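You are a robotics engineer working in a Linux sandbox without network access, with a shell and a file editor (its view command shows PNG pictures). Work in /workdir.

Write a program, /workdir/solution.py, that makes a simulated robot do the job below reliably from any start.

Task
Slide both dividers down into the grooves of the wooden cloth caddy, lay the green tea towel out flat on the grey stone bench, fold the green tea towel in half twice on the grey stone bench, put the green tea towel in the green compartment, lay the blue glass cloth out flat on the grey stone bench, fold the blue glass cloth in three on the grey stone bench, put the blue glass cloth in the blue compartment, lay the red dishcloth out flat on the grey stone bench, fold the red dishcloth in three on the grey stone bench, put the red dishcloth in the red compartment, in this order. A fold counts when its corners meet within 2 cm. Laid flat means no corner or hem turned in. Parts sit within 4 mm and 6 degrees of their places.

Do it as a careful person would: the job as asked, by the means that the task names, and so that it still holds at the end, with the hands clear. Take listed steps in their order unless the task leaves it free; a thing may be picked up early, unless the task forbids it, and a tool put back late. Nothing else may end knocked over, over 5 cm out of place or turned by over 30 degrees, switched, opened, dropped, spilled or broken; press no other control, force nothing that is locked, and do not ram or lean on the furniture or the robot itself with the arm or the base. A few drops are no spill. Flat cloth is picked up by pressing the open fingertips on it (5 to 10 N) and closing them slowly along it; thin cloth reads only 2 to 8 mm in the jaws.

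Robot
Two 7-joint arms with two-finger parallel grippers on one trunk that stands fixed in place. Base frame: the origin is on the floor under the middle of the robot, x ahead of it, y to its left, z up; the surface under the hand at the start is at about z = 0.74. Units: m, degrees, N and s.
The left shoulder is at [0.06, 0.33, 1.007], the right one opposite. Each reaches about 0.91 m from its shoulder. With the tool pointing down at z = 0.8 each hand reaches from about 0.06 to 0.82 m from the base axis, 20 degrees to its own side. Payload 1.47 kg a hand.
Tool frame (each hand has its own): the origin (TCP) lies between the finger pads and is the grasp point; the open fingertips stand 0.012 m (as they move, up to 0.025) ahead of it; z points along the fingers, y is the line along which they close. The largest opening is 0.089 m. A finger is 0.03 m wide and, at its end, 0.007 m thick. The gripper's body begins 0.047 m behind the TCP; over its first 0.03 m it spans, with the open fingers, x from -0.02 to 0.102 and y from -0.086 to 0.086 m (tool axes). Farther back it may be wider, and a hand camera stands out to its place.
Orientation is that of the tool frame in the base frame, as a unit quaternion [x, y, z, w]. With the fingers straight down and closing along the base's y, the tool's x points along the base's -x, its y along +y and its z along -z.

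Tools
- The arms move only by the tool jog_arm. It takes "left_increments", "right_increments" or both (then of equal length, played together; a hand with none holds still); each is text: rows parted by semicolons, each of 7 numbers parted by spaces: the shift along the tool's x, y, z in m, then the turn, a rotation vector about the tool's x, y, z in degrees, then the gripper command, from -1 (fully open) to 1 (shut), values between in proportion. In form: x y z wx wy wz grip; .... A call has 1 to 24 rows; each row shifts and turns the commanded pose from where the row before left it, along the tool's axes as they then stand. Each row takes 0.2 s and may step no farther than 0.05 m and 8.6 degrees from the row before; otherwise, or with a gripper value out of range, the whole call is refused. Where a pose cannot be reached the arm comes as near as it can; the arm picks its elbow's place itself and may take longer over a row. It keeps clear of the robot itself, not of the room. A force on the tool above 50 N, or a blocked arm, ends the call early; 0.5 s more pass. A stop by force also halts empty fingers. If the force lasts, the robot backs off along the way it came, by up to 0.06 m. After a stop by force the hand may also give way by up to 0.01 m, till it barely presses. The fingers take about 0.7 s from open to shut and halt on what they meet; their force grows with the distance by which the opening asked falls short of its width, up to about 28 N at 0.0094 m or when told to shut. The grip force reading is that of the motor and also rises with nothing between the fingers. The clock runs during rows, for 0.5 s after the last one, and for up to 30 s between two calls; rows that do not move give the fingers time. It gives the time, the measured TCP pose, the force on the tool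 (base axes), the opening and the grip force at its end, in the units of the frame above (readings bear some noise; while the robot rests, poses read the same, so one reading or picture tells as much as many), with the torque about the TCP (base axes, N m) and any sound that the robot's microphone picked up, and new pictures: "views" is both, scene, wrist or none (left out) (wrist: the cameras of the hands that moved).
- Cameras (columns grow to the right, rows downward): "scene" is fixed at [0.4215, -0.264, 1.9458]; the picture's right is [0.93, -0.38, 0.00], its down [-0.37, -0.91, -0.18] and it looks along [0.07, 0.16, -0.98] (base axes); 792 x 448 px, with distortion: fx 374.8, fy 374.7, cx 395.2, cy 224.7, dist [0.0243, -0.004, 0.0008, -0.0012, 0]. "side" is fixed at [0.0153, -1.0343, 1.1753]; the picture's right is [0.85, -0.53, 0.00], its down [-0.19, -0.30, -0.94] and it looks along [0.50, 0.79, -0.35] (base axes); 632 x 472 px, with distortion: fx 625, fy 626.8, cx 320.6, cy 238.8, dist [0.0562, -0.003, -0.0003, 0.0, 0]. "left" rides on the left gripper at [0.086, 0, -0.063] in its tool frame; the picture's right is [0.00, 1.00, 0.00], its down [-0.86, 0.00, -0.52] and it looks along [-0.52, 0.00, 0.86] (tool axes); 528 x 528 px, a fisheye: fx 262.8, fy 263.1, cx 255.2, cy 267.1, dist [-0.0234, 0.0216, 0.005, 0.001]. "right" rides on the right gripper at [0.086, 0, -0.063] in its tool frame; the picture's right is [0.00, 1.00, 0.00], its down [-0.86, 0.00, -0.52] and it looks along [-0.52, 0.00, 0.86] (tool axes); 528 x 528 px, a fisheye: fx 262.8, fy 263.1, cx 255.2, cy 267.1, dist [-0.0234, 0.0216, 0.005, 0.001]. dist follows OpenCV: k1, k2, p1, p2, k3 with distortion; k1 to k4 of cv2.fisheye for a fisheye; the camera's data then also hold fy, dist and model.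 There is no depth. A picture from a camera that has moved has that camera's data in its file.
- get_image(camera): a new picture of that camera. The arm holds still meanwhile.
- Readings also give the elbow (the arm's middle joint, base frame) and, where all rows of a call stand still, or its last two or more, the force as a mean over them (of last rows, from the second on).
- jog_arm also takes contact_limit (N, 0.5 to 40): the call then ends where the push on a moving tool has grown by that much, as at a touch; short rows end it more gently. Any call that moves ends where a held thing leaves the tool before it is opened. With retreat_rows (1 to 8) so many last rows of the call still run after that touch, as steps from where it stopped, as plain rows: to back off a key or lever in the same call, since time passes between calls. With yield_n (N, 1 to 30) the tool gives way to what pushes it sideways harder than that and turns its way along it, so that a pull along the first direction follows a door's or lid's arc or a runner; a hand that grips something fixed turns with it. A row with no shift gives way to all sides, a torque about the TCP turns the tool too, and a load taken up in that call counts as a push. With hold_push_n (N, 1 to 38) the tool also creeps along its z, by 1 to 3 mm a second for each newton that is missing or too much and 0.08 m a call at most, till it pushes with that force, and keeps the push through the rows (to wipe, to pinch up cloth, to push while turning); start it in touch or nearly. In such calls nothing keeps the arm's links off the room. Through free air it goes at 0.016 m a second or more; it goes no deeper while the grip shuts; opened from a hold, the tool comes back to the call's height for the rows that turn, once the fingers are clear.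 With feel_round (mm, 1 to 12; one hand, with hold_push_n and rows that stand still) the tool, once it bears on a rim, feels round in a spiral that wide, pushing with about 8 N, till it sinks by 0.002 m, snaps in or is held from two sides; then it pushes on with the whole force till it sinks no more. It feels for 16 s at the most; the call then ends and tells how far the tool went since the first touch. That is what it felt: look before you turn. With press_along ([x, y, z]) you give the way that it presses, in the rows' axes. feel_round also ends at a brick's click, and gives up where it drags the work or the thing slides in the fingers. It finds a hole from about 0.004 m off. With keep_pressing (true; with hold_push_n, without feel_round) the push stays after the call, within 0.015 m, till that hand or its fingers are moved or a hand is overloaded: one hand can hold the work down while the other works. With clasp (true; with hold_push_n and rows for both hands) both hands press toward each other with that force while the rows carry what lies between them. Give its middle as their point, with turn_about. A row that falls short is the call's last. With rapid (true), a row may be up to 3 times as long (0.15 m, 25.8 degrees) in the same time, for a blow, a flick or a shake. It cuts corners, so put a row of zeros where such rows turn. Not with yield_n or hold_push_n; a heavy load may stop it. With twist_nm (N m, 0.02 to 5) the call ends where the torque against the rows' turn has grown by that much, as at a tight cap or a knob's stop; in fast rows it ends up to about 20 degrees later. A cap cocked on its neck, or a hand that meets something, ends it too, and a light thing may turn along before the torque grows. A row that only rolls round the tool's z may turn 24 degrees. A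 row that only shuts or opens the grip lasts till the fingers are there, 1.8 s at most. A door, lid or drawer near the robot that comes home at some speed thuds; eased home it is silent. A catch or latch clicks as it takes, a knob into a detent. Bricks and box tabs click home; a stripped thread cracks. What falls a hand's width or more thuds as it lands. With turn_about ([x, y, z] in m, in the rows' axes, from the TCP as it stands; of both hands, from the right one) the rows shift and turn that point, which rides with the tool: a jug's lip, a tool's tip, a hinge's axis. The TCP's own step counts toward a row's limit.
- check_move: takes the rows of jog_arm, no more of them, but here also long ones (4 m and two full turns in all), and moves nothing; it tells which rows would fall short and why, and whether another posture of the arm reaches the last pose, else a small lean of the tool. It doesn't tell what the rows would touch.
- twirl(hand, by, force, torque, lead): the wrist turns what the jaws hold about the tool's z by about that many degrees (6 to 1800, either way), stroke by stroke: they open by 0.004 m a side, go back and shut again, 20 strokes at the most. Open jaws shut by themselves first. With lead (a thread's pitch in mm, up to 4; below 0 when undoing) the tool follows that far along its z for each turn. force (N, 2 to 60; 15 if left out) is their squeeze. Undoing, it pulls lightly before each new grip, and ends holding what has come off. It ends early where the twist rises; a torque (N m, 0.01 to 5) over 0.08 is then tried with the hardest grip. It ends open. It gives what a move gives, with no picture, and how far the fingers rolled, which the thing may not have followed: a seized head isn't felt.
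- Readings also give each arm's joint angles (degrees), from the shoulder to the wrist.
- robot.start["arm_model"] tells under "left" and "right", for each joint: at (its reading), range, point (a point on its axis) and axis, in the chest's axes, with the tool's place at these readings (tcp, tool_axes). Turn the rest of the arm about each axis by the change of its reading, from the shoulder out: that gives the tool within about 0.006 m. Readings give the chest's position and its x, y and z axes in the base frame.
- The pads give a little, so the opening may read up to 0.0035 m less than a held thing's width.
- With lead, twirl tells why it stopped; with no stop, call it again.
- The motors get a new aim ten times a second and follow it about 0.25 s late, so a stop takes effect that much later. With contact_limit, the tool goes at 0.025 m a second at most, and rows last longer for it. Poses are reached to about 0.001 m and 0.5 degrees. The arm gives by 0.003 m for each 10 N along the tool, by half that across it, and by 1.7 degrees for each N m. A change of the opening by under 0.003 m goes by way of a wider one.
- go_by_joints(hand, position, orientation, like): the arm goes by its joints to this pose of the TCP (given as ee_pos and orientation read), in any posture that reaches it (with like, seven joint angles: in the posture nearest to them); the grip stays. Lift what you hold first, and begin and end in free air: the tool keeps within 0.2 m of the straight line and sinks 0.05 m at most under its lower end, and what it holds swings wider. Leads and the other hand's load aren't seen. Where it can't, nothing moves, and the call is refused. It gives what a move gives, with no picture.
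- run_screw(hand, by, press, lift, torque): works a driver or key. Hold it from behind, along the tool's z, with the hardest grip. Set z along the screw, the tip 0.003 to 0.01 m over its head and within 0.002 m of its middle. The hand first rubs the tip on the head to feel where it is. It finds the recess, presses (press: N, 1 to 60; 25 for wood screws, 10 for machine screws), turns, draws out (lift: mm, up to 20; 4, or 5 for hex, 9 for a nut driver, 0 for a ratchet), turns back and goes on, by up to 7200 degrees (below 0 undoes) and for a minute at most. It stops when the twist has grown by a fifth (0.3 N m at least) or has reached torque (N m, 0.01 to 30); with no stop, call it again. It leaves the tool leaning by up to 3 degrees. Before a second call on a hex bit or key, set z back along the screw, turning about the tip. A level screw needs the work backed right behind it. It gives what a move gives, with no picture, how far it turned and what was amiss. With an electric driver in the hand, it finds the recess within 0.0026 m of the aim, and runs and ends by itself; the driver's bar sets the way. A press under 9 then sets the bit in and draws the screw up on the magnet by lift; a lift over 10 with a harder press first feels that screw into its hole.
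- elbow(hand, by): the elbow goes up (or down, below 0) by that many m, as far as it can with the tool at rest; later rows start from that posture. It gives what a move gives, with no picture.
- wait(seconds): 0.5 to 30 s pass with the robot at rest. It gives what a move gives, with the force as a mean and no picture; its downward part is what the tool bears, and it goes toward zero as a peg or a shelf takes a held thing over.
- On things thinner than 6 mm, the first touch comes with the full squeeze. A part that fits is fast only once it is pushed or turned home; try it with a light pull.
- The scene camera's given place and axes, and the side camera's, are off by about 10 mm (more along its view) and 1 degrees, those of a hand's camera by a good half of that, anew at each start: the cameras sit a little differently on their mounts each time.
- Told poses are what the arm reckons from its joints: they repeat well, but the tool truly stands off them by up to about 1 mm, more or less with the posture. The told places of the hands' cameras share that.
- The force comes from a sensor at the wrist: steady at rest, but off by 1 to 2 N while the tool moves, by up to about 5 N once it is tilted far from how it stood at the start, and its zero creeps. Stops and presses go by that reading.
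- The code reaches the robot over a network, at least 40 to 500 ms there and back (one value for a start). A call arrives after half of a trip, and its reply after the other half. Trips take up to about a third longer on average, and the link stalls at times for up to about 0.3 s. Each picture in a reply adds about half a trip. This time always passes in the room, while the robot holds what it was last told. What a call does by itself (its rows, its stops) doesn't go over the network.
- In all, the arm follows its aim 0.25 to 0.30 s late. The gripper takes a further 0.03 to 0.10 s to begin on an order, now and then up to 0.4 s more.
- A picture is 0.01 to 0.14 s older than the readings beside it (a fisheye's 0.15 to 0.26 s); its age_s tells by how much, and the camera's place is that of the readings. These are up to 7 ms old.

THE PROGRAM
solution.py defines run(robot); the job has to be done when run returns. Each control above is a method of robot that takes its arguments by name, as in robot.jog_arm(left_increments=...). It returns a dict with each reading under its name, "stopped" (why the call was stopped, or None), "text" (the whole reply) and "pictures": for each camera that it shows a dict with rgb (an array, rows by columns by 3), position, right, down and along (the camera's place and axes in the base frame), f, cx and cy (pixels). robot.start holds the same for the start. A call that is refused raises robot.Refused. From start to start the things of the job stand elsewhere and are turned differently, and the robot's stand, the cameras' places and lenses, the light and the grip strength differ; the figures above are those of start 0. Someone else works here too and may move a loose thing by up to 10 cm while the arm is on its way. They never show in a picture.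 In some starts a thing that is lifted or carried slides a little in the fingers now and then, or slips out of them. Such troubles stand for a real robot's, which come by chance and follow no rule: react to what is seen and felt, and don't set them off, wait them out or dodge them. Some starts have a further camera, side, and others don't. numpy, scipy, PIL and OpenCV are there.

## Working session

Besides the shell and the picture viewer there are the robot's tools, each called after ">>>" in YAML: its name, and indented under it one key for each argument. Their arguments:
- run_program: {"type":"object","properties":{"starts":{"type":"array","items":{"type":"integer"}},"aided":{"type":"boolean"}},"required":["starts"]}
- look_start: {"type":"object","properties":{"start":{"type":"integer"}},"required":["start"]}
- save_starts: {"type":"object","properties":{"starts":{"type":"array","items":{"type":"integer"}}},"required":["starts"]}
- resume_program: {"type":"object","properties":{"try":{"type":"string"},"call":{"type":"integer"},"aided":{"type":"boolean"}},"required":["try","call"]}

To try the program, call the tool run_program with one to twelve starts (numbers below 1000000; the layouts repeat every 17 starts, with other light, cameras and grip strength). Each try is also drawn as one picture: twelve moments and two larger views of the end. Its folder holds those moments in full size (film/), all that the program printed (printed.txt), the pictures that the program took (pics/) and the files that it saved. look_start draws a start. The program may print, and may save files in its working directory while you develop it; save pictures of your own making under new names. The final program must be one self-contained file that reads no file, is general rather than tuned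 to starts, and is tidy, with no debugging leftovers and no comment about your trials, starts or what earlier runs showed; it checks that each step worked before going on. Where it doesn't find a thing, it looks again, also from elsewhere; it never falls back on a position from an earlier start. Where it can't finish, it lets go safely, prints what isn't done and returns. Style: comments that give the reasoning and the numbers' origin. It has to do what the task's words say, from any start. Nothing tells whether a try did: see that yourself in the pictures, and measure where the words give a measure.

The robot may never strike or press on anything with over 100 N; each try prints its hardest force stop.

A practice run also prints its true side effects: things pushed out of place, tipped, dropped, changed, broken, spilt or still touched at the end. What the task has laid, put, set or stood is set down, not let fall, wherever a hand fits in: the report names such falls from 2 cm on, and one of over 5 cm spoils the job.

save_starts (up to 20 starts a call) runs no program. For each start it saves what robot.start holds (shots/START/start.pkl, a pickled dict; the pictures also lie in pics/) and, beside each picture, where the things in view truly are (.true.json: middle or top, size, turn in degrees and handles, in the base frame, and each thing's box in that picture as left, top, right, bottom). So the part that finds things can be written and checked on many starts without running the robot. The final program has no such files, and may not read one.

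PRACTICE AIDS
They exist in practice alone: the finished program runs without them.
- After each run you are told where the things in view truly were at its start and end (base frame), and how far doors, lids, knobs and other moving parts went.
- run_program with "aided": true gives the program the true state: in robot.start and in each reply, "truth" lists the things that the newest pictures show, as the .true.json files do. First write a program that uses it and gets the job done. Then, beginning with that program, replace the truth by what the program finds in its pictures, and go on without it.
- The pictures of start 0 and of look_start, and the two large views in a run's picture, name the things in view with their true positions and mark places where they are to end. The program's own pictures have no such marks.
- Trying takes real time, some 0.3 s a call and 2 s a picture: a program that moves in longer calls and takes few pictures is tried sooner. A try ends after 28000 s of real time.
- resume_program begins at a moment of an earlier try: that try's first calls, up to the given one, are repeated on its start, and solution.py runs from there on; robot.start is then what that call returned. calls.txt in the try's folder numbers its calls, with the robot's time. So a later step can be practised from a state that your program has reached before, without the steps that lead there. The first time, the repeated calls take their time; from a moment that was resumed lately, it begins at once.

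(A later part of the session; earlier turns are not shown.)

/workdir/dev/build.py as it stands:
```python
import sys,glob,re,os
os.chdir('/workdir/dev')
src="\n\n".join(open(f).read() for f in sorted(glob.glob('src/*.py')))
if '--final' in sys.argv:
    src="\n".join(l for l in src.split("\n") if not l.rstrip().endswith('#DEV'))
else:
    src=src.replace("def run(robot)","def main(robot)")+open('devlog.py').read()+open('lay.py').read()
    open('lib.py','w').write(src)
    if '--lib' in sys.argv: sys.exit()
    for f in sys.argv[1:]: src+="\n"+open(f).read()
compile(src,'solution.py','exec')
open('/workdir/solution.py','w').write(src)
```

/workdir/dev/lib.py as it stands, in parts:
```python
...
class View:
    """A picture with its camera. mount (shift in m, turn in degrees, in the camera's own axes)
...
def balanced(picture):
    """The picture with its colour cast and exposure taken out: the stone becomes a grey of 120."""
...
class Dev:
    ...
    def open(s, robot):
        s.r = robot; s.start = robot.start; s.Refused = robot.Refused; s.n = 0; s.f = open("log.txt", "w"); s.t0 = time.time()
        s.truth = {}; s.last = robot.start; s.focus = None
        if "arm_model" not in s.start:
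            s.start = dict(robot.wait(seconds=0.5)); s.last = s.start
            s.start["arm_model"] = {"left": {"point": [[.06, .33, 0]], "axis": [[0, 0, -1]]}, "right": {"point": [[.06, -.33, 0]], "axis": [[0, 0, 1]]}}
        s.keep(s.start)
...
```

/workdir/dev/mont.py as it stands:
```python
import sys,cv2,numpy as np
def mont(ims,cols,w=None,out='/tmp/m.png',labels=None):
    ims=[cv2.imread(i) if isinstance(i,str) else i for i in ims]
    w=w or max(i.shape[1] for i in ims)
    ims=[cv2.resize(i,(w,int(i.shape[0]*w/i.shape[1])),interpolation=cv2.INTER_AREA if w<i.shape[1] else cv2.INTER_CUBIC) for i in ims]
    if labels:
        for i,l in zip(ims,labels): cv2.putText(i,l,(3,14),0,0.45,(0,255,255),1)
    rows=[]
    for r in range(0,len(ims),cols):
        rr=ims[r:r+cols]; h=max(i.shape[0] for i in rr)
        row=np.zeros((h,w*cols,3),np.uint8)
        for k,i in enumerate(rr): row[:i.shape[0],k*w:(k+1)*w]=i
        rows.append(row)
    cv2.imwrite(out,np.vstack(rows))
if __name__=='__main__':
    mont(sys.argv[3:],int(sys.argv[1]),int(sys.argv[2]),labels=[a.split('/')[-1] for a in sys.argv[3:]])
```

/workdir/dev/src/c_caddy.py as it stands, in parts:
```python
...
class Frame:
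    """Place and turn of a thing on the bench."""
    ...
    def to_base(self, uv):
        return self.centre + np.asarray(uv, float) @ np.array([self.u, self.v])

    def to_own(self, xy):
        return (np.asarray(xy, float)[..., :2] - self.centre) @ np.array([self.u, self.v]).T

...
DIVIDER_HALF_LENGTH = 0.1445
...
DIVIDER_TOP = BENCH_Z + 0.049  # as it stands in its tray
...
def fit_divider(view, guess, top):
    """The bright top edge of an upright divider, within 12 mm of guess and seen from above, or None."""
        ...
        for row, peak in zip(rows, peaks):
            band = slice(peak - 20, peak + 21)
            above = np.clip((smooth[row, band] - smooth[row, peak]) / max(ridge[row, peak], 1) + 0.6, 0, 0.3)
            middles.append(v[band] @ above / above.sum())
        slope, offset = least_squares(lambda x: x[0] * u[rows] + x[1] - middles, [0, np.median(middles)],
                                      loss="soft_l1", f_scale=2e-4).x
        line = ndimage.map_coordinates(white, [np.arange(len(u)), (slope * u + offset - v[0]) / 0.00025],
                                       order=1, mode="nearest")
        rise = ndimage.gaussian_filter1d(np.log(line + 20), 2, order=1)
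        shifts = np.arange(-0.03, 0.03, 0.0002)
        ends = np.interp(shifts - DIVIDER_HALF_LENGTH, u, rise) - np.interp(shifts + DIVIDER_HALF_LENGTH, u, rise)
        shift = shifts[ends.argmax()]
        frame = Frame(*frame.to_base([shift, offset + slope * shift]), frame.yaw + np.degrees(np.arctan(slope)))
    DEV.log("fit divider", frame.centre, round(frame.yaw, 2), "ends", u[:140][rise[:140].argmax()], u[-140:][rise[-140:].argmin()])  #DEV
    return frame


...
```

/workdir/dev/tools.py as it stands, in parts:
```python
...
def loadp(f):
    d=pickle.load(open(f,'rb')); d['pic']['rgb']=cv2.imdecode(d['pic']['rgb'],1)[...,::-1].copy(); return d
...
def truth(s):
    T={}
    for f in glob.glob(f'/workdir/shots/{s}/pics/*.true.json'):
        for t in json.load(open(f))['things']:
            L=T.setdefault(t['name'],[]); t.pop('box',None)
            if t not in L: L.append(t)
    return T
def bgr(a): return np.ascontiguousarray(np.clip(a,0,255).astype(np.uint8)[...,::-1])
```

```bash
cd /workdir/dev && cat src/e_work.py src/f_dividers.py tools.py e4.py
```

```text
# ---------------------------------------------------------------- the workplace

class Workplace(Arms):
    """The arms together with what is known of the room: bench, walls, caddy and camera mounts."""

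    def __init__(self, robot):
        super().__init__(robot)
        self.mount = {camera: np.zeros(6) for camera in (*HANDS, "scene")}
        self.caddy = self.tray = None
        self.front = self.back = self.left_wall = None
        self.seated = []  # the grooves that hold a divider

    def picture(self, camera):
        # A fisheye's picture is up to 0.26 s older than its told place, so the hand rests that long.
        time.sleep(0.25)
        return balanced(self.robot.get_image(camera=camera)["pictures"][camera])

    def look(self, camera):
        return View(self.picture(camera), self.mount[camera])

    def viewpoint(self, hand, xy, height, yaw):
        """A pose that shows xy on the bench in the middle of the picture's free part. That lies about
        8 degrees ahead of the plumb line of the camera, which sits 0.086 m behind the fingers."""
        ahead = 0.086 - 0.14 * (height + 0.063)
        return self.within_reach(hand, Pose(at(xy + ahead * heading(yaw), BENCH_Z + height), yaw, gap=FULL_GAP))

    def rest(self, hand):
        """Out of the other hand's way, with the camera turned outward."""
        return Pose([0.40, 0.30 * SIDE[hand], 1.05], 180 + 80 * SIDE[hand], gap=self.asked_gap[hand])

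    def rise(self, hand, z):
        pose = self.pose(hand)
        if pose.p[2] < z - 0.01:
            self.go(hand, self.within_reach(hand, pose.but(p=at(pose.p, z))))

    def survey(self):
        """Find the caddy, and use it as a target to measure how both hand cameras really sit."""
        self.swing("right", self.rest("right"))
        bench_pictures = []
        for pose in (Pose([0.52, 0.2, 1.06], 90), Pose([0.5, 0.34, 1.06], 90, lean=(0, 20))):
            self.swing("left", pose)
            bench_pictures.append(self.picture("left"))
        for _ in range(4):
            if self.calibrate_right():
                break
        else:
            raise Trouble("the caddy was not found")
        for _ in range(3):
            if self.calibrate_left():
                break
        self.front, self.back, self.left_wall = bench_limits(*(View(p, self.mount["left"]) for p in bench_pictures))
        DEV.log("bench", self.front, self.back, self.left_wall)  #DEV

    def calibrate_right(self):
        self.swing("right", self.rest("right"))
        caddy = spot_caddy(self.look("right")) or spot_caddy(self.look("scene"))
        if caddy is None:
            return False
        # Turning the hand tells the camera's offset from the caddy's place, and shifting it tells
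        # the camera's turn from the caddy's.
        pictures = []
        for turn, offset, height in ((-90, (0.05, 0.07), 0.27), (0, (-0.10, 0.0), 0.2), (90, (0.03, -0.08), 0.15)):
            target = caddy.centre + offset
            self.swing("right", self.viewpoint("right", target, height, self.middle_yaw("right", target) + turn))
            pictures.append(self.picture("right"))
        spotted = [spot_caddy(View(p), caddy) for p in pictures]
        if any(s is None or s.apart(spotted[0]) > 0.035 for s in spotted):
            return False
        fit = fit_caddy(pictures, spotted[1], np.zeros(6), ("caddy", "mount"))
        if fit:
            self.caddy, self.mount["right"] = fit
        return bool(fit)

    def calibrate_left(self):
        self.swing("right", self.viewpoint("right", self.caddy.centre * [0.85, 1] - [0, 0.17], 0.25, 100))
        pictures = []
        for yaw, offset, height in ((265, (-0.04, 0.16), 0.27), (180, (-0.08, 0.15), 0.2)):
            self.swing("left", self.viewpoint("left", self.caddy.centre + offset, height, yaw))
            pictures.append(self.picture("left"))
        self.swing("left", self.rest("left"))
        before = self.caddy
        if not self.see_caddy(self.picture("right")) or self.caddy is not before:
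            return False
        fit = fit_caddy(pictures, self.caddy, np.zeros(6), ("mount",))
        if fit:
            self.mount["left"] = fit[1]
        return bool(fit)

    def see_caddy(self, picture, tolerance=0.003):
        """Check the caddy's place in a picture of the right hand, and follow it if it was moved."""
        rough = spot_caddy(View(picture, self.mount["right"]), self.caddy)
        fit = rough and fit_caddy([picture], rough, self.mount["right"], ("caddy",), walls=self.seated)
        if fit and fit[0].apart(self.caddy) > tolerance:
            self.caddy = fit[0]
        elif rough and not fit and rough.apart(self.caddy) > 0.012:
            self.caddy = rough
        return bool(fit)
# ---------------------------------------------------------------- setting the dividers

class Dividers:
    """Moves the dividers from their tray into the grooves, with the right hand."""

    GRIP_Z = DIVIDER_TOP - 0.006  # the pads then cover 31 of its 45 mm
    OPENING = 0.03  # the neighbour in the tray stands 44 mm away

    def __init__(self, work):
        self.work = work

    def set_both(self):
        for _ in range(8):
            empty = [v for v in GROOVES if v not in self.work.seated]
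            if not empty:
                return
            try:
                self.take(empty[0])
                self.insert(empty[0])
            except Trouble as trouble:  #DEV
                DEV.log("TROUBLE", trouble); raise  #DEV
            except Trouble:
                if self.holding():
                    raise
            self.inspect()
        raise Trouble("a divider would not stay in its groove")

    def holding(self):
        return self.work.asked_gap["right"] == 0 and 0.001 < self.work.gap("right") < 0.008

    def yaw_for(self, frame):
        w = self.work
        return min(w.yaws("right", frame.centre, frame.yaw), key=lambda y: abs(y + 20 - w.middle_yaw("right", frame.centre)))

    def find_tray(self):
        w = self.work
        tray = w.tray or spot_tray(w.look("right"), w.caddy) or spot_tray(w.look("scene"), w.caddy)
        for _ in range(4):
            if tray is None:
                w.swing("right", Pose([0.40, -0.55, 1.12], 180))
                tray = spot_tray(w.look("right"), w.caddy) or spot_tray(w.look("scene"), w.caddy)
                continue
            w.swing("right", w.viewpoint("right", tray.centre, 0.27, self.yaw_for(tray)))
            view = w.look("right")
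            tray, aimed = spot_tray(view, w.caddy, tray), tray
            if tray and tray.apart(aimed, 180) < 0.03:
                w.tray = tray
                return view
        raise Trouble("the tray with the dividers was not found")

    def take(self, groove):
        w = self.work
        view = self.find_tray()
        slots = [Frame(*w.tray.to_base([0, v]), w.tray.yaw) for v in (-0.022, 0.022)]
        found = [d for d in (fit_divider(view, slot, DIVIDER_TOP) for slot in slots) if d]
        if not found:
            raise Trouble("no divider stands in the tray")
        divider = min(found, key=lambda d: norm(d.centre - w.caddy.centre))
        yaw = self.yaw_for(divider)
        w.go("right", w.viewpoint("right", divider.centre, 0.25, yaw))
        divider = fit_divider(w.look("right"), divider, DIVIDER_TOP)
        if divider is None:
            raise Trouble("the divider has been moved")
        grip = Pose(at(divider.centre, self.GRIP_Z), yaw + wrap(divider.yaw - yaw, 180), gap=self.OPENING)
        w.go("right", grip.shifted(UP * 0.04))
        if w.go("right", grip, contact_limit=4):
            w.go("right", grip.shifted(UP * 0.1))
            raise Trouble("the fingers met something on their way round the divider")
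        w.set_gap({"right": 0.0})
        w.go("right", grip.but(gap=0.0).shifted(UP * 0.06), speed=0.08)
        if not self.holding():
            raise Trouble("the divider is not in the fingers")

    def insert(self, groove):
        w = self.work
        # With the TCP at this height the divider's foot is level with the rim.
        mouth = self.GRIP_Z + CADDY_RIM - (DIVIDER_TOP - DIVIDER_HEIGHT)
        for _ in range(4):
            caddy = w.caddy
            place = Frame(*caddy.to_base([0, groove]), caddy.yaw)
            yaw = min(w.yaws("right", place.centre, place.yaw), key=lambda y: abs(y - w.pose("right").yaw))
            above = Pose(at(place.centre, mouth + 0.014), yaw)
            w.go("right", above, speed=0.15)
            w.see_caddy(w.picture("right"))
            if w.caddy is caddy:
                break
        for du, dv in ((0, 0), (2, 0), (-2, 0), (0, 1.5), (0, -1.5), (4, 0), (-4, 0)):
            if not self.holding():
                raise Trouble("the divider slipped out of the fingers")
            aim = above.but(p=at(place.to_base([du / 1000, dv / 1000]), mouth + 0.005))
            w.go("right", aim)
            w.go("right", aim.shifted(-UP * (DIVIDER_HEIGHT + 0.008)), contact_limit=6)
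            DEV.log("depth", mouth - w.pose("right").p[2], "yaw err", w.pose("right").yaw - yaw)  #DEV
            if w.pose("right").p[2] < mouth - DIVIDER_HEIGHT + 0.003:
                break
        else:
            raise Trouble("the divider does not enter its grooves")
        w.set_gap({"right": self.OPENING})

    def inspect(self):
        """See from above which grooves hold a divider that is level with the rim."""
        w = self.work
        w.rise("right", CADDY_RIM + 0.07)
        yaw = min(w.yaws("right", w.caddy.centre, w.caddy.yaw), key=lambda y: abs(y - w.pose("right").yaw))
        w.go("right", w.viewpoint("right", w.caddy.to_base([0, np.mean(GROOVES)]), 0.26, yaw))
        picture = w.picture("right")
        w.see_caddy(picture)
        w.seated = []
        for groove in GROOVES:
            place = Frame(*w.caddy.to_base([0, groove]), w.caddy.yaw)
            divider = fit_divider(View(picture, w.mount["right"]), place, CADDY_RIM)
            DEV.log("seated?", divider and place.to_own(divider.centre))  #DEV
            if divider and abs(place.to_own(divider.centre)[1]) < 0.003:
                w.seated.append(groove)
import sys,glob,pickle,json
sys.path.insert(0,'/workdir/dev')
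from lib import *
from mont import mont
def loadp(f):
    d=pickle.load(open(f,'rb')); d['pic']['rgb']=cv2.imdecode(d['pic']['rgb'],1)[...,::-1].copy(); return d
def start(s): return pickle.load(open(f'/workdir/shots/{s}/start.pkl','rb'))
def truth(s):
    T={}
    for f in glob.glob(f'/workdir/shots/{s}/pics/*.true.json'):
        for t in json.load(open(f))['things']:
            L=T.setdefault(t['name'],[]); t.pop('box',None)
            if t not in L: L.append(t)
    return T
def bgr(a): return np.ascontiguousarray(np.clip(a,0,255).astype(np.uint8)[...,::-1])
def main(robot):
    w=Workplace(robot); w.survey(); Dividers(w).set_both()
```

```bash
cd /workdir/runs && ls; ls 006_start0; grep -v "^      [lr] " 006_start0/log.txt | cut -c1-170 | head -90
```

```text
002_start0
003_start1
003_start12
003_start13
003_start15
003_start2
003_start7
004_start0
004_start11
004_start15
004_start2
005_start0
005_start15
005_start6
006_start0
006_start1
006_start11
006_start16
006_start5
006_start6
calls.txt
film
film.png
log.txt
p0000_left.pkl
p0000_right.pkl
p0000_scene.pkl
p0000_side.pkl
p0003_left.pkl
p0005_left.pkl
p0007_right.pkl
p0009_right.pkl
p0011_right.pkl
p0013_right.pkl
p0016_left.pkl
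p0018_left.pkl
p0020_right.pkl
p0021_right.pkl
p0023_right.pkl
p0025_right.pkl
p0031_right.pkl
pics
printed.txt
solution.py
#1 go_by_joints {'hand': 'right', 'position': [0.4, -0.3, 1.05], 'like': [5.025729123986622, 10.0, 0.0, 100.0, 0.0, 80.0, 85.02572912398662], 'orientation': [0.7660444431
#2 go_by_joints {'hand': 'left', 'position': [0.52, 0.2, 1.06], 'like': [15.792287033294798, 10.0, 0.0, 100.0, 0.0, 80.0, -74.2077129667052], 'orientation': [-0.707106781
#3 get_image {'camera': 'left'} real 1/7 sim 7.8
#4 go_by_joints {'hand': 'left', 'position': [0.5, 0.34, 1.06], 'like': [-1.2889375601868949, 10.0, 0.0, 100.0, 0.0, 80.0, -91.2889375601869], 'orientation': [-0.69636424
#5 get_image {'camera': 'left'} real 1/9 sim 9.8
#6 go_by_joints {'hand': 'right', 'position': [0.4, -0.3, 1.05], 'like': [5.025729123986622, 10.0, 0.0, 100.0, 0.0, 80.0, 85.02572912398662], 'orientation': [0.7660444431
#7 get_image {'camera': 'right'} real 1/12 sim 11.4
spot caddy [ 0.546 -0.206] 197.0 0.89
#8 go_by_joints {'hand': 'right', 'position': [0.5826037512449919, -0.09896859549930614, 1.01], 'like': [23.839975534890556, 10.0, 0.0, 100.0, 0.0, 80.0, 93.9521958559919
#9 get_image {'camera': 'right'} real 1/15 sim 15.3
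#10 go_by_joints {'hand': 'right', 'position': [0.3991731805122435, -0.22103068117754593, 0.94], 'like': [17.795822788531723, 10.0, 0.0, 100.0, 0.0, 80.0, -2.842170943040
#11 get_image {'camera': 'right'} real 1/19 sim 19.4
#12 go_by_joints {'hand': 'right', 'position': [0.5807624503685178, -0.34197777654111766, 0.89], 'like': [-1.3285934625397147, 10.0, 0.0, 100.0, 0.0, 80.0, -96.1914660261
#13 get_image {'camera': 'right'} real 1/23 sim 22.8
spot caddy [ 0.55  -0.206] 197.0 0.79
spot caddy [ 0.55 -0.2 ] 197.0 0.63
spot caddy [ 0.542 -0.2  ] 197.0 0.53
fit caddy [  0.5455  -0.2034 196.9563   0.0025   0.0016   0.0007  -0.1356   0.1007  -0.2573] n [203. 502.] median miss 0.157
#14 go_by_joints {'hand': 'right', 'position': [0.45636362501203365, -0.3318434243549191, 0.99], 'like': [-0.2809266895702649, 10.0, 0.0, 100.0, 0.0, 80.0, 79.71907331042
#15 go_by_joints {'hand': 'left', 'position': [0.5020832246694499, -0.08261276258782692, 1.01], 'like': [43.03211317843417, 10.0, 0.0, 100.0, 0.0, 80.0, 128.0321131784341
#16 get_image {'camera': 'left'} real 1/31 sim 33.3
#17 go_by_joints {'hand': 'left', 'position': [0.4163354178188527, -0.053382615376973995, 0.94], 'like': [47.10149283342605, 10.0, 0.0, 100.0, 0.0, 80.0, 47.1014928334260
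#18 get_image {'camera': 'left'} real 1/35 sim 36.5
#19 go_by_joints {'hand': 'left', 'position': [0.4, 0.3, 1.05], 'like': [5.05917215316137, 10.0, 0.0, 100.0, 0.0, 80.0, 85.05917215316137], 'orientation': [0.766044443118
#20 get_image {'camera': 'right'} real 1/38 sim 39.7
spot caddy [ 0.5455 -0.2034] 196.95630194654186 0.86
fit caddy [  0.5439  -0.2042 196.9613   0.0025   0.0016   0.0007  -0.1356   0.1007  -0.2573] n [ 64. 123.] median miss 0.261
fit caddy [  0.5455  -0.2034 196.9563  -0.003   -0.0011   0.0011   0.0802  -0.4598  -0.6226] n [118. 314.] median miss 0.342
bench 0.27900000000000014 0.8520000000000006 0.5480000000000006
#21 get_image {'camera': 'right'} real 2/41 sim 39.7
spot tray [ 0.478 -0.55 ] 174.0 0.37
#22 go_by_joints {'hand': 'right', 'position': [0.4388357277603977, -0.5458836691165194, 1.01], 'like': [-29.68853983182646, 10.0, 0.0, 100.0, 0.0, 80.0, -23.688539831826
#23 get_image {'camera': 'right'} real 1/44 sim 44.3
spot tray [ 0.482 -0.558] 174.0 0.75
fit divider [ 0.4854 -0.5349] 173.06 ends -0.14449999999999996 0.17450000000000032
fit divider [ 0.4802 -0.5786] 172.95 ends -0.14449999999999996 0.16950000000000032
#24 jog_arm {'right_increments': 1} real 1/46 sim 45.9
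#25 get_image {'camera': 'right'} real 2/47 sim 45.9
fit divider [ 0.5152 -0.5389] 172.93 ends -0.14449999999999996 0.17350000000000032
#26 jog_arm {'right_increments': 4} real 2/49 sim 48.4
#27 jog_arm {'right_increments': 1, 'contact_limit': 4} real 2/51 sim 50.8
#28 jog_arm {'right_increments': 1} real 2/52 sim 52.1
#29 jog_arm {'right_increments': 4} real 2/54 sim 53.7
#30 jog_arm {'right_increments': 11} real 3/57 sim 56.7
#31 get_image {'camera': 'right'} real 2/59 sim 56.7
spot caddy [ 0.5455 -0.2034] 196.95630194654186 0.76
fit caddy [  0.5459  -0.2036 197.0587   0.0025   0.0016   0.0007  -0.1356   0.1007  -0.2573] n [ 36. 144.] median miss 0.191
#32 jog_arm {'right_increments': 1} real 1/61 sim 58.6
#33 jog_arm {'right_increments': 2, 'contact_limit': 6} real 3/64 sim 61.1 STOP stopped in row 2 (right hand): the force on the tool changed by as much as was asked; the 
depth 0.026100000000000012 yaw err -0.04777850346081891
#34 jog_arm {'right_increments': 1} real 1/65 sim 62.2
#35 jog_arm {'right_increments': 2, 'contact_limit': 6} real 3/68 sim 64.6 STOP stopped in row 2 (right hand): the force on the tool changed by as much as was asked; the 
depth 0.025599999999999956 yaw err 0.06556645288611662
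#36 jog_arm {'right_increments': 1} real 1/69 sim 65.6
#37 jog_arm {'right_increments': 2, 'contact_limit': 6} real 2/72 sim 68.0 STOP stopped in row 2 (right hand): the force on the tool changed by as much as was asked; the 
depth 0.0262 yaw err -0.04777850346081891
#38 jog_arm {'right_increments': 1} real 1/73 sim 69.0
#39 jog_arm {'right_increments': 2, 'contact_limit': 6} real 2/76 sim 71.4 STOP stopped in row 2 (right hand): the force on the tool changed by as much as was asked; the 
depth 0.026100000000000012 yaw err -0.04777850346081891
#40 jog_arm {'right_increments': 1} real 1/77 sim 72.4
#41 jog_arm {'right_increments': 2, 'contact_limit': 6} real 2/79 sim 74.8 STOP stopped in row 2 (right hand): the force on the tool changed by as much as was asked; the 
depth 0.025999999999999912 yaw err -0.04777850346084733
#42 jog_arm {'right_increments': 1} real 2/81 sim 76.0
#43 jog_arm {'right_increments': 2, 'contact_limit': 6} real 3/83 sim 78.4 STOP stopped in row 2 (right hand): the force on the tool changed by as much as was asked; the 
depth 0.025899999999999923 yaw err -0.16115679710489417
#44 jog_arm {'right_increments': 1} real 1/84 sim 79.5
#45 jog_arm {'right_increments': 2, 'contact_limit': 6} real 3/87 sim 82.0 STOP stopped in row 2 (right hand): the force on the tool changed by as much as was asked; the 
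depth 0.026599999999999957 yaw err -0.04777850346079049
TROUBLE the divider does not enter its grooves
Traceback (most recent call last):
  File "solution.py", line 795, in run
    try: main(DEV)
         ~~~~^^^^^
  File "solution.py", line 802, in main
    w=Workplace(robot); w.survey(); Dividers(w).set_both()
                                    ~~~~~~~~~~~~~~~~~~~~^^
  File "solution.py", line 651, in set_both
    self.insert(empty[0])
    ~~~~~~~~~~~^^^^^^^^^^
  File "solution.py", line 729, in insert
    raise Trouble("the divider does not enter its grooves")
<run_path>.Trouble: the divider does not enter its grooves
```

```bash
cd /workdir/dev && cat > t.py <<'E'
from tools import *
ims=[]
for s in (0,1,5):
    fs=sorted(glob.glob(f'../runs/006_start{s}/p*_right.pkl'))
    T=truth(s); 
    if s==0: print({k:v for k,v in T.items() if 'div' in k or 'tray' in k})
    dv=[t for k,v in T.items() if 'divider' in k and 'tray' not in k for t in v]
    for f in fs:
        d=loadp(f)
        if d['read']['right_ee_pos'][1]<-0.5 and d['read']['right_ee_pos'][2]<1.0:
            ims.append(bgr(d['pic']['rgb'])); print(f); break
mont(ims,3,528)
E
python3 t.py
```

```text
{'caddy divider': [{'name': 'caddy divider', 'centre': [0.486, -0.534, 0.766], 'size': [0.289, 0.005, 0.045], 'yaw': -7.0, 'tilt': 0, 'foot_top_z': [0.744, 0.789]}, {'name': 'caddy divider', 'centre': [0.48, -0.578, 0.766], 'size': [0.289, 0.005, 0.045], 'yaw': -7.0, 'tilt': 0, 'foot_top_z': [0.744, 0.789]}]}
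../runs/006_start0/p0025_right.pkl
../runs/006_start1/p0039_right.pkl
```

View /tmp/m.png

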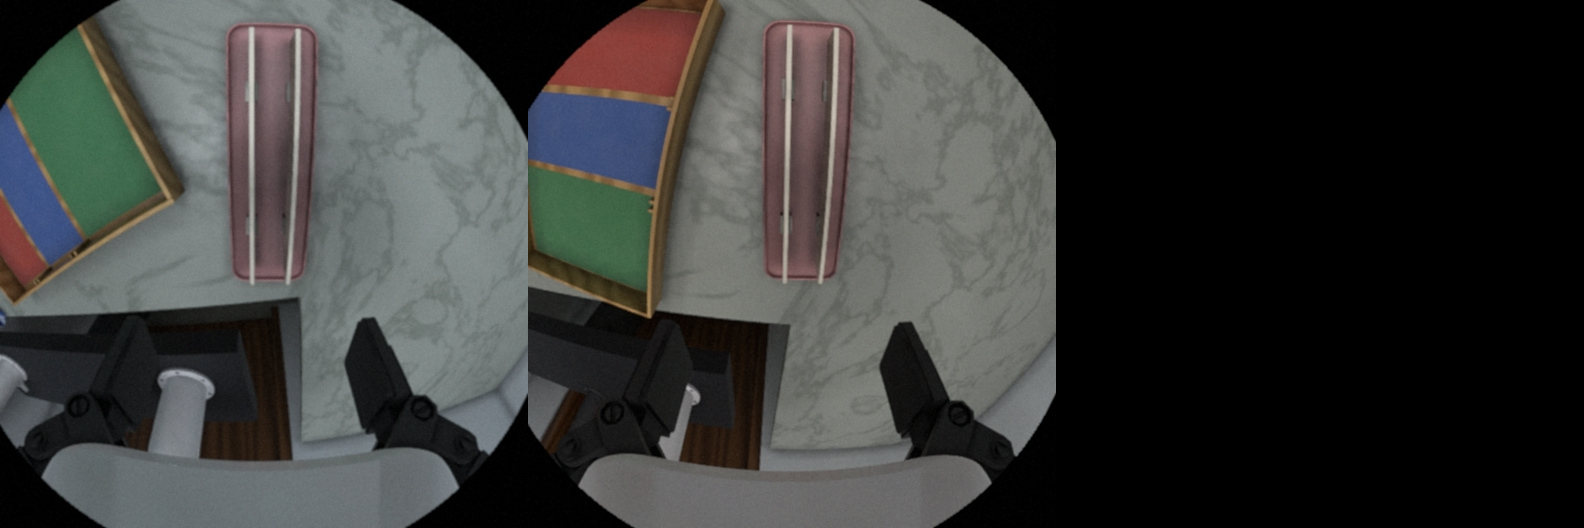

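```bash
cd /workdir/dev && python3 - <<'E'
s=open('src/c_caddy.py').read()
old=s[s.index("        rise = ndimage.gaussian_filter1d(np.log(line + 20)"):s.index("        frame = Frame(*frame.to_base([shift, offset")]
new='''        # Whatever is darker than the white edge counts alike, so that only its own ends stand out.
        level = np.median(line[rows])
        rise = ndimage.gaussian_filter1d(np.maximum(line / level, 0.72), 3, order=1)
        shifts = np.arange(-0.03, 0.03, 0.0002)
        ends = np.interp(shifts - DIVIDER_HALF_LENGTH, u, rise) - np.interp(shifts + DIVIDER_HALF_LENGTH, u, rise)
        shift = shifts[ends.argmax()]
'''
s=s.replace(old,new)
open('src/c_caddy.py','w').write(s)
E
python3 build.py --lib; cat > t.py <<'E'
from tools import *
import re
for s in (0,1,5,6,11,16):
    log=open(f'../runs/006_start{s}/log.txt').read()
    m=[l for l in log.split('\n') if l.startswith('fit caddy')][-1]
    mount=np.array(m[m.index('[')+1:m.index(']')].split(),float)[3:]
    fs=sorted(glob.glob(f'../runs/006_start{s}/p*_right.pkl'))
    T=truth(s); dv=T['caddy divider']
    n=[int(x) for x in re.findall(r'#(\d+) get_image.*\n(?:spot tray.*\n)?fit divider',log)][:2]
    for k in n:
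        d=loadp(f'../runs/006_start{s}/p{k:04d}_right.pkl'); v=View(balanced(d['pic']),mount)
        for t in dv:
            tr=Frame(*t['centre'][:2],t['yaw']); g=Frame(*tr.to_base([0.008,0.004]),t['yaw']+1)
            r=fit_divider(v,g,DIVIDER_TOP); print(s,k,r and (tr.to_own(r.centre)*1000).round(1))
E
python3 t.py | paste - - | cut -c1-160; grep -E "spot|fit c" ../runs/006_start1/log.txt | cut -c1-150 | head -24
```

```text
fit divider [ 0.485  -0.5348] -6.94 ends -0.14249999999999996 0.1440000000000003	0 23 [-0.9 -0.9]
fit divider [ 0.48   -0.5786] -7.06 ends -0.14299999999999996 0.1435000000000003	0 23 [ 0.1 -0.6]
fit divider [ 0.4846 -0.535 ] -7.08 ends -0.14199999999999996 0.1440000000000003	0 25 [-1.3 -1.2]
fit divider [ 0.4794 -0.5788] -7.02 ends -0.14249999999999996 0.1440000000000003	0 25 [-0.5 -0.9]
fit divider [ 0.584  -0.5474] 5.05 ends -0.14299999999999996 0.1440000000000003	1 37 [-1.9  0.8]
fit divider [ 0.588  -0.5913] 4.95 ends -0.14299999999999996 0.1440000000000003	1 37 [-1.9  0.9]
fit divider [ 0.584  -0.5474] 5.03 ends -0.14249999999999996 0.1440000000000003	1 39 [-1.9  0.7]
fit divider [ 0.588  -0.5913] 5.03 ends -0.14249999999999996 0.1440000000000003	1 39 [-1.9  0.8]
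fit divider [ 0.5321 -0.5017] -18.97 ends -0.14199999999999996 0.1440000000000003	5 37 [-0.9 -0. ]
fit divider [ 0.5182 -0.5435] -19.02 ends -0.14349999999999996 0.1440000000000003	5 37 [0.1 0.5]
fit divider [ 0.5324 -0.5022] -19.07 ends -0.14299999999999996 0.1435000000000003	5 39 [-0.5 -0.4]
fit divider [ 0.5185 -0.544 ] -19.04 ends -0.14349999999999996 0.1430000000000003	5 39 [0.5 0.2]
fit divider [ 0.5071 -0.6019] -4.95 ends -0.14299999999999996 0.1440000000000003	6 37 [-0.9  0.1]
fit divider [ 0.5037 -0.6459] -4.97 ends -0.14299999999999996 0.1435000000000003	6 37 [-0.3  0.1]
fit divider [ 0.5075 -0.6015] -4.94 ends -0.14249999999999996 0.1440000000000003	6 39 [-0.5  0.4]
fit divider [ 0.5037 -0.6454] -4.94 ends -0.14249999999999996 0.1440000000000003	6 39 [-0.3  0.5]
fit divider [ 0.5467 -0.4986] -0.63 ends -0.14299999999999996 0.1435000000000003	11 37 [-0.3  0.4]
fit divider [ 0.5457 -0.5427] -0.64 ends -0.14299999999999996 0.1440000000000003	11 37 [-1.3  0.3]
fit divider [ 0.5461 -0.4986] -0.59 ends -0.14249999999999996 0.1440000000000003	11 39 [-0.9  0.4]
fit divider [ 0.5455 -0.5427] -0.6 ends -0.14249999999999996 0.1440000000000003	11 39 [-1.5  0.3]
fit divider [ 0.4425 -0.5518] -3.0 ends -0.14299999999999996 0.1435000000000003	16 23 [-2.6  1.1]
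fit divider [ 0.4401 -0.5958] -2.99 ends -0.14249999999999996 0.1440000000000003	16 23 [-2.   1.1]
fit divider [ 0.4425 -0.5519] -2.94 ends -0.14249999999999996 0.1440000000000003	16 25 [-2.5  1. ]
fit divider [ 0.4401 -0.5958] -2.96 ends -0.14249999999999996 0.1440000000000003	16 25 [-2.   1.1]
spot caddy [ 0.59 -0.27] 76.0 0.87
spot caddy [ 0.59 -0.27] 76.0 0.87
spot caddy [ 0.596 -0.266] 76.0 0.59
spot caddy [ 0.596 -0.26 ] 76.0 0.55
fit caddy [ 0.5926 -0.2642 76.6707 -0.001   0.0003  0.0009 -0.5667 -0.0499 -0.6403] n [203. 536.] median miss 0.135
spot caddy [ 0.5886 -0.2682] 76.67074850270683 0.91
spot caddy [ 0.5886 -0.2682] 76.67074850270683 0.91
spot caddy [ 0.5886 -0.2682] 76.67074850270683 0.9
spot tray [ 0.586 -0.568] 6.0 0.56
spot tray [ 0.59 -0.57] 6.0 0.75
spot caddy [ 0.5926 -0.2642] 76.67074850270683 0.75
fit caddy [ 0.594  -0.2636 76.7477 -0.001   0.0003  0.0009 -0.5667 -0.0499 -0.6403] n [ 35. 155.] median miss 0.168
```

```bash
cd /workdir/dev && cat e3.py mont.py; ls ../runs/005_start0 ../runs/005_start0/pics | tr '\n' ' '; grep -E "TRUE" ../runs/005_start*/log.txt | cut -c1-230 | head -30
```

```text
def main(robot):
    A=Arms(robot); T=DEV.truth
    cad=T["wooden cloth caddy"][0]; c=np.array(cad["centre"][:2])
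    A.swing("left",Pose([.42,.28,1.08],90,gap=FULL_GAP)); robot.get_image(camera="left")
    m=A.middle_yaw("right",c)
    for d,z in ((130,1.0),(20,0.93),(-100,0.96)):
        d=-d
        A.swing("right",A.within_reach("right",Pose(at(c+0.04*heading(m+d),z),m+d,gap=FULL_GAP))); robot.get_image(camera="right")
    # close views of one groove
    e=heading(cad["yaw"]); n=across(e); e=e*np.sign(e@[1,.3])
    g=c+n*0.029+e*0.146
    y=A.yaws("right",g,bearing(e),360,0)
    y=y[0] if y else None
    if y is None or abs(y-m)>160: e=-e; g=c+n*0.029+e*0.146; y=A.yaws("right",g,bearing(e),360,0)[0]
    A.go("right",Pose(at(g+e*0.07,0.9),y,gap=FULL_GAP),Pose(at(g+e*0.07,0.81),y,gap=FULL_GAP)); robot.get_image(camera="right")
    A.go("right",Pose(at(g+e*0.03+n*0.04,0.81),y,gap=FULL_GAP)); robot.get_image(camera="right")
    dv=T["caddy divider"][0]; p=np.array(dv["centre"][:2])
    A.go("right",A.pose("right").shifted(UP*.1),Pose(at(p,0.92),180+dv["yaw"],gap=FULL_GAP)); robot.get_image(camera="right")
    A.go("right",Pose(at(p,0.86),180+dv["yaw"],gap=0.03)); robot.get_image(camera="right")
    A.go("left",A.within_reach("left",Pose(at(c+[-0.03,0.17],0.98),270,gap=FULL_GAP))); robot.get_image(camera="left")
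    A.go("left",A.within_reach("left",Pose(at(c+[-0.05,0.15],0.95),180,gap=FULL_GAP))); robot.get_image(camera="left")
    robot.get_image(camera="scene")
import sys,cv2,numpy as np
def mont(ims,cols,w=None,out='/tmp/m.png',labels=None):
    ims=[cv2.imread(i) if isinstance(i,str) else i for i in ims]
    w=w or max(i.shape[1] for i in ims)
    ims=[cv2.resize(i,(w,int(i.shape[0]*w/i.shape[1])),interpolation=cv2.INTER_AREA if w<i.shape[1] else cv2.INTER_CUBIC) for i in ims]
    if labels:
        for i,l in zip(ims,labels): cv2.putText(i,l,(3,14),0,0.45,(0,255,255),1)
    rows=[]
    for r in range(0,len(ims),cols):
        rr=ims[r:r+cols]; h=max(i.shape[0] for i in rr)
        row=np.zeros((h,w*cols,3),np.uint8)
        for k,i in enumerate(rr): row[:i.shape[0],k*w:(k+1)*w]=i
        rows.append(row)
    cv2.imwrite(out,np.vstack(rows))
if __name__=='__main__':
    mont(sys.argv[3:],int(sys.argv[1]),int(sys.argv[2]),labels=[a.split('/')[-1] for a in sys.argv[3:]])
../runs/005_start0: calls.txt film film.png log.txt p0000_left.pkl p0000_right.pkl p0000_scene.pkl p0000_side.pkl p0002_left.pkl p0004_right.pkl p0006_right.pkl p0008_right.pkl p0010_right.pkl p0012_right.pkl p0014_right.pkl p0016_right.pkl p0018_left.pkl p0020_left.pkl p0021_scene.pkl pics printed.txt solution.py  ../runs/005_start0/pics: 000_left.json 000_left.png 000_right.json 000_right.png 000_scene.json 000_scene.png 000_side.json 000_side.png 002_left.json 002_left.png 005_right.json 005_right.png 007_right.json 007_right.png 010_right.json 010_right.png 012_right.json 012_right.png 015_right.json 015_right.png 017_right.json 017_right.png 019_right.json 019_right.png 022_left.json 022_left.png 024_left.json 024_left.png 025_scene.json 025_scene.png 
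```

```bash
cd /workdir/dev && cat e2.py; ls ../runs/004_start0/pics | grep png | tr '\n' ' '; python3 mont.py 4 440 $(ls ../runs/004_start0/pics/*_left.png ../runs/004_start0/pics/*_right.png | sed -n '2,5p') $(ls ../runs/004_start11/pics/*_left.png ../runs/004_start11/pics/*_right.png | sed -n '2,5p') $(ls ../runs/004_start15/pics/*_left.png ../runs/004_start15/pics/*_right.png | sed -n '2,5p')
```

```text
NAMES={"g":"green tea towel","b":"blue glass cloth","r":"red dishcloth"}
def gcmd(gap): return 1-2*gap/0.089
def run(robot):
    b = Bot(robot); K={h:Kin(robot.start,h) for h in HANDS}
    print("wall clock", time.time())
    name = NAMES[{1:"r",15:"r",13:"b",2:"b"}.get(layout(robot.start),"g")]
    def joints(h,p,R):
        q,e=K[h].seed(np.array(p),R); t=time.time()
        o=robot.go_by_joints(hand=h,position=list(map(float,p)),orientation=Rot.from_matrix(R).as_quat().tolist(),like=q.tolist()); b.note(f"joints {q.round()} {e:.3f}",o,t)
    def tr(o):
        t=thing(o,name); print("TRUTH",t); return t[0]
    c=tr(robot.start)
    C=np.array(c["own_corners"]); mid=np.array(c["centre"])
    d=np.linalg.norm(C[:,:2]-mid[:2],axis=1)-1*(C[:,0]>0.74)-1*(C[:,2]<0.739)
    p=C[np.argmax(d)]; u=(mid-p)[:2]; u/=np.linalg.norm(u)
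    xy=p[:2]+u*0.02
    yaw=np.degrees(np.arctan2(u[1],u[0]))  # closing across the bisector
    yaw=(yaw-90)%180+90
    joints("left",[.45,.2,1.0],down(180))
    # right hand looks sideways at the hanging cloth
    Rl=rz(70)@Rot.from_euler('y',-110,degrees=True).as_matrix()@down(180)
    joints("right",[.45,-.15,1.1],Rl)
    b.path([{"left":([*xy,0.86],down(yaw),gcmd(0.06))},{"left":([*xy,0.765],)}],views="wrist")
    o=b.jog({"left":[[0,0,0,0,0,0,gcmd(0.06)]]*3},hold_push_n=6); print(o["text"])
    o=b.jog({"left":[[0,0,0,0,0,0,g] for g in np.linspace(gcmd(0.06),1,5)[1:]]},hold_push_n=6,views="wrist"); b.grip["left"]=1; print(o["text"]); tr(o)
    o=b.path([{"left":([*xy,0.95],)},{"left":([.45,.15,1.26 if name[0]=="g" else 1.18],down(180))}],views="wrist"); tr(o)
    tr(b.image("right"))
    b.go("left",R=down(120)); tr(b.image("right"))
    b.go("left",R=down(60)); tr(b.image("right"))
    c=tr(b.image("left"))
    L=b.pos("left")[2]-min(p[2] for p in c["own_corners"])
    x0=0.34
    o=b.path([{"left":([x0,.06,0.74+L-.02],down(180))},{"left":([min(.72,x0+L-.03),.06,0.775],)}],views="wrist"); tr(o)
    b.go("left",g=-0.2)
    o=b.path([{"left":(b.pos("left")+[0,0,.08],)},{"left":([.42,.06,1.0],down(180),-1)}],views="wrist"); tr(o)
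    print("wall clock", time.time())
000_left.png 000_right.png 000_scene.png 000_side.png 002_right.png 005_right.png 008_right.png 010_right.png 012_right.png 015_right.png 017_right.png 021_left.png 024_left.png 
```

View /tmp/m.png

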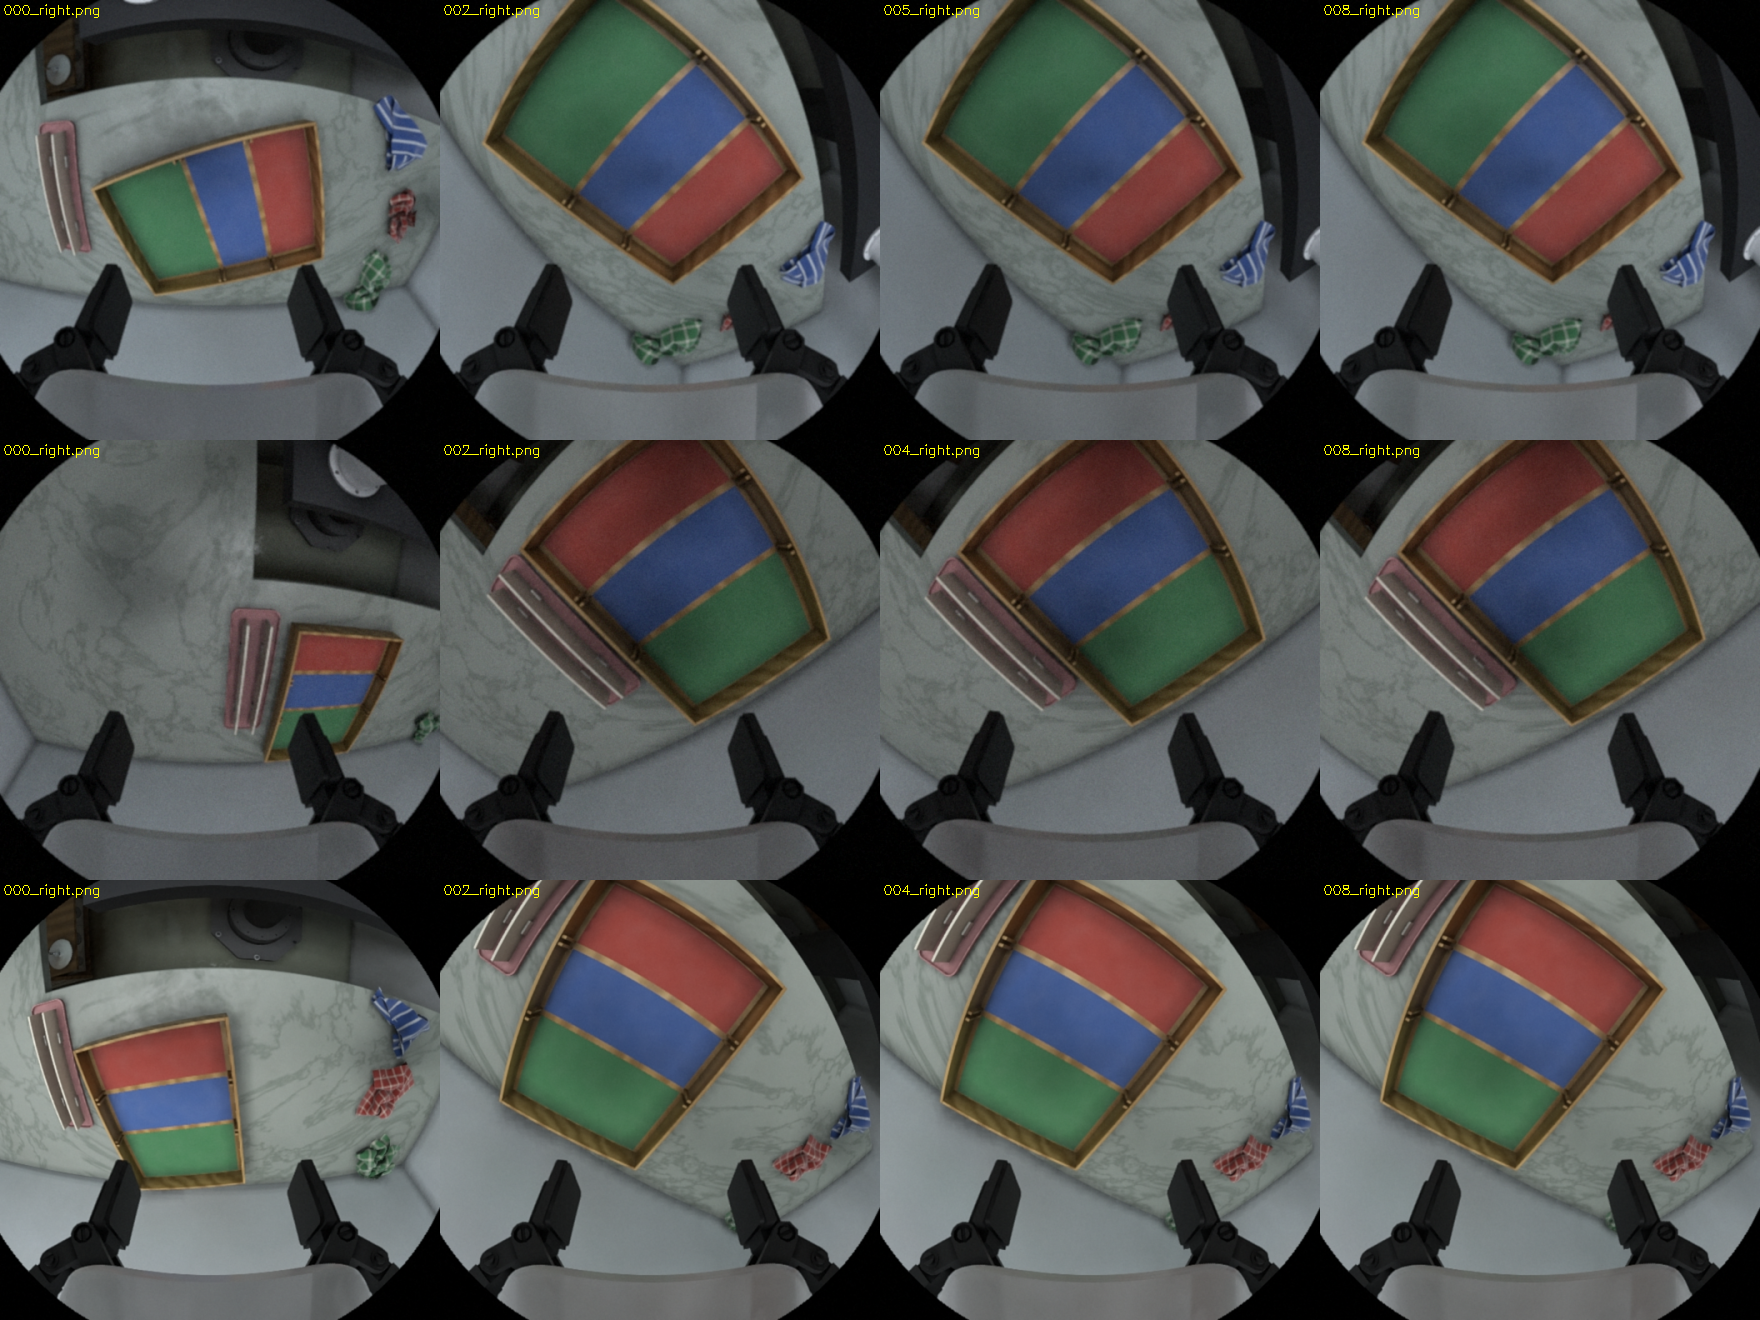

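```bash
cd /workdir/dev && F=""; for s in 1 12 15 7; do F="$F $(ls ../runs/003_start$s/pics/*_left.png | sed -n '2p;3p;$p') $(ls ../runs/003_start$s/pics/*_right.png | sed -n '2p')"; done; echo $F | wc -w; python3 mont.py 4 400 $F
```

```text
16
```

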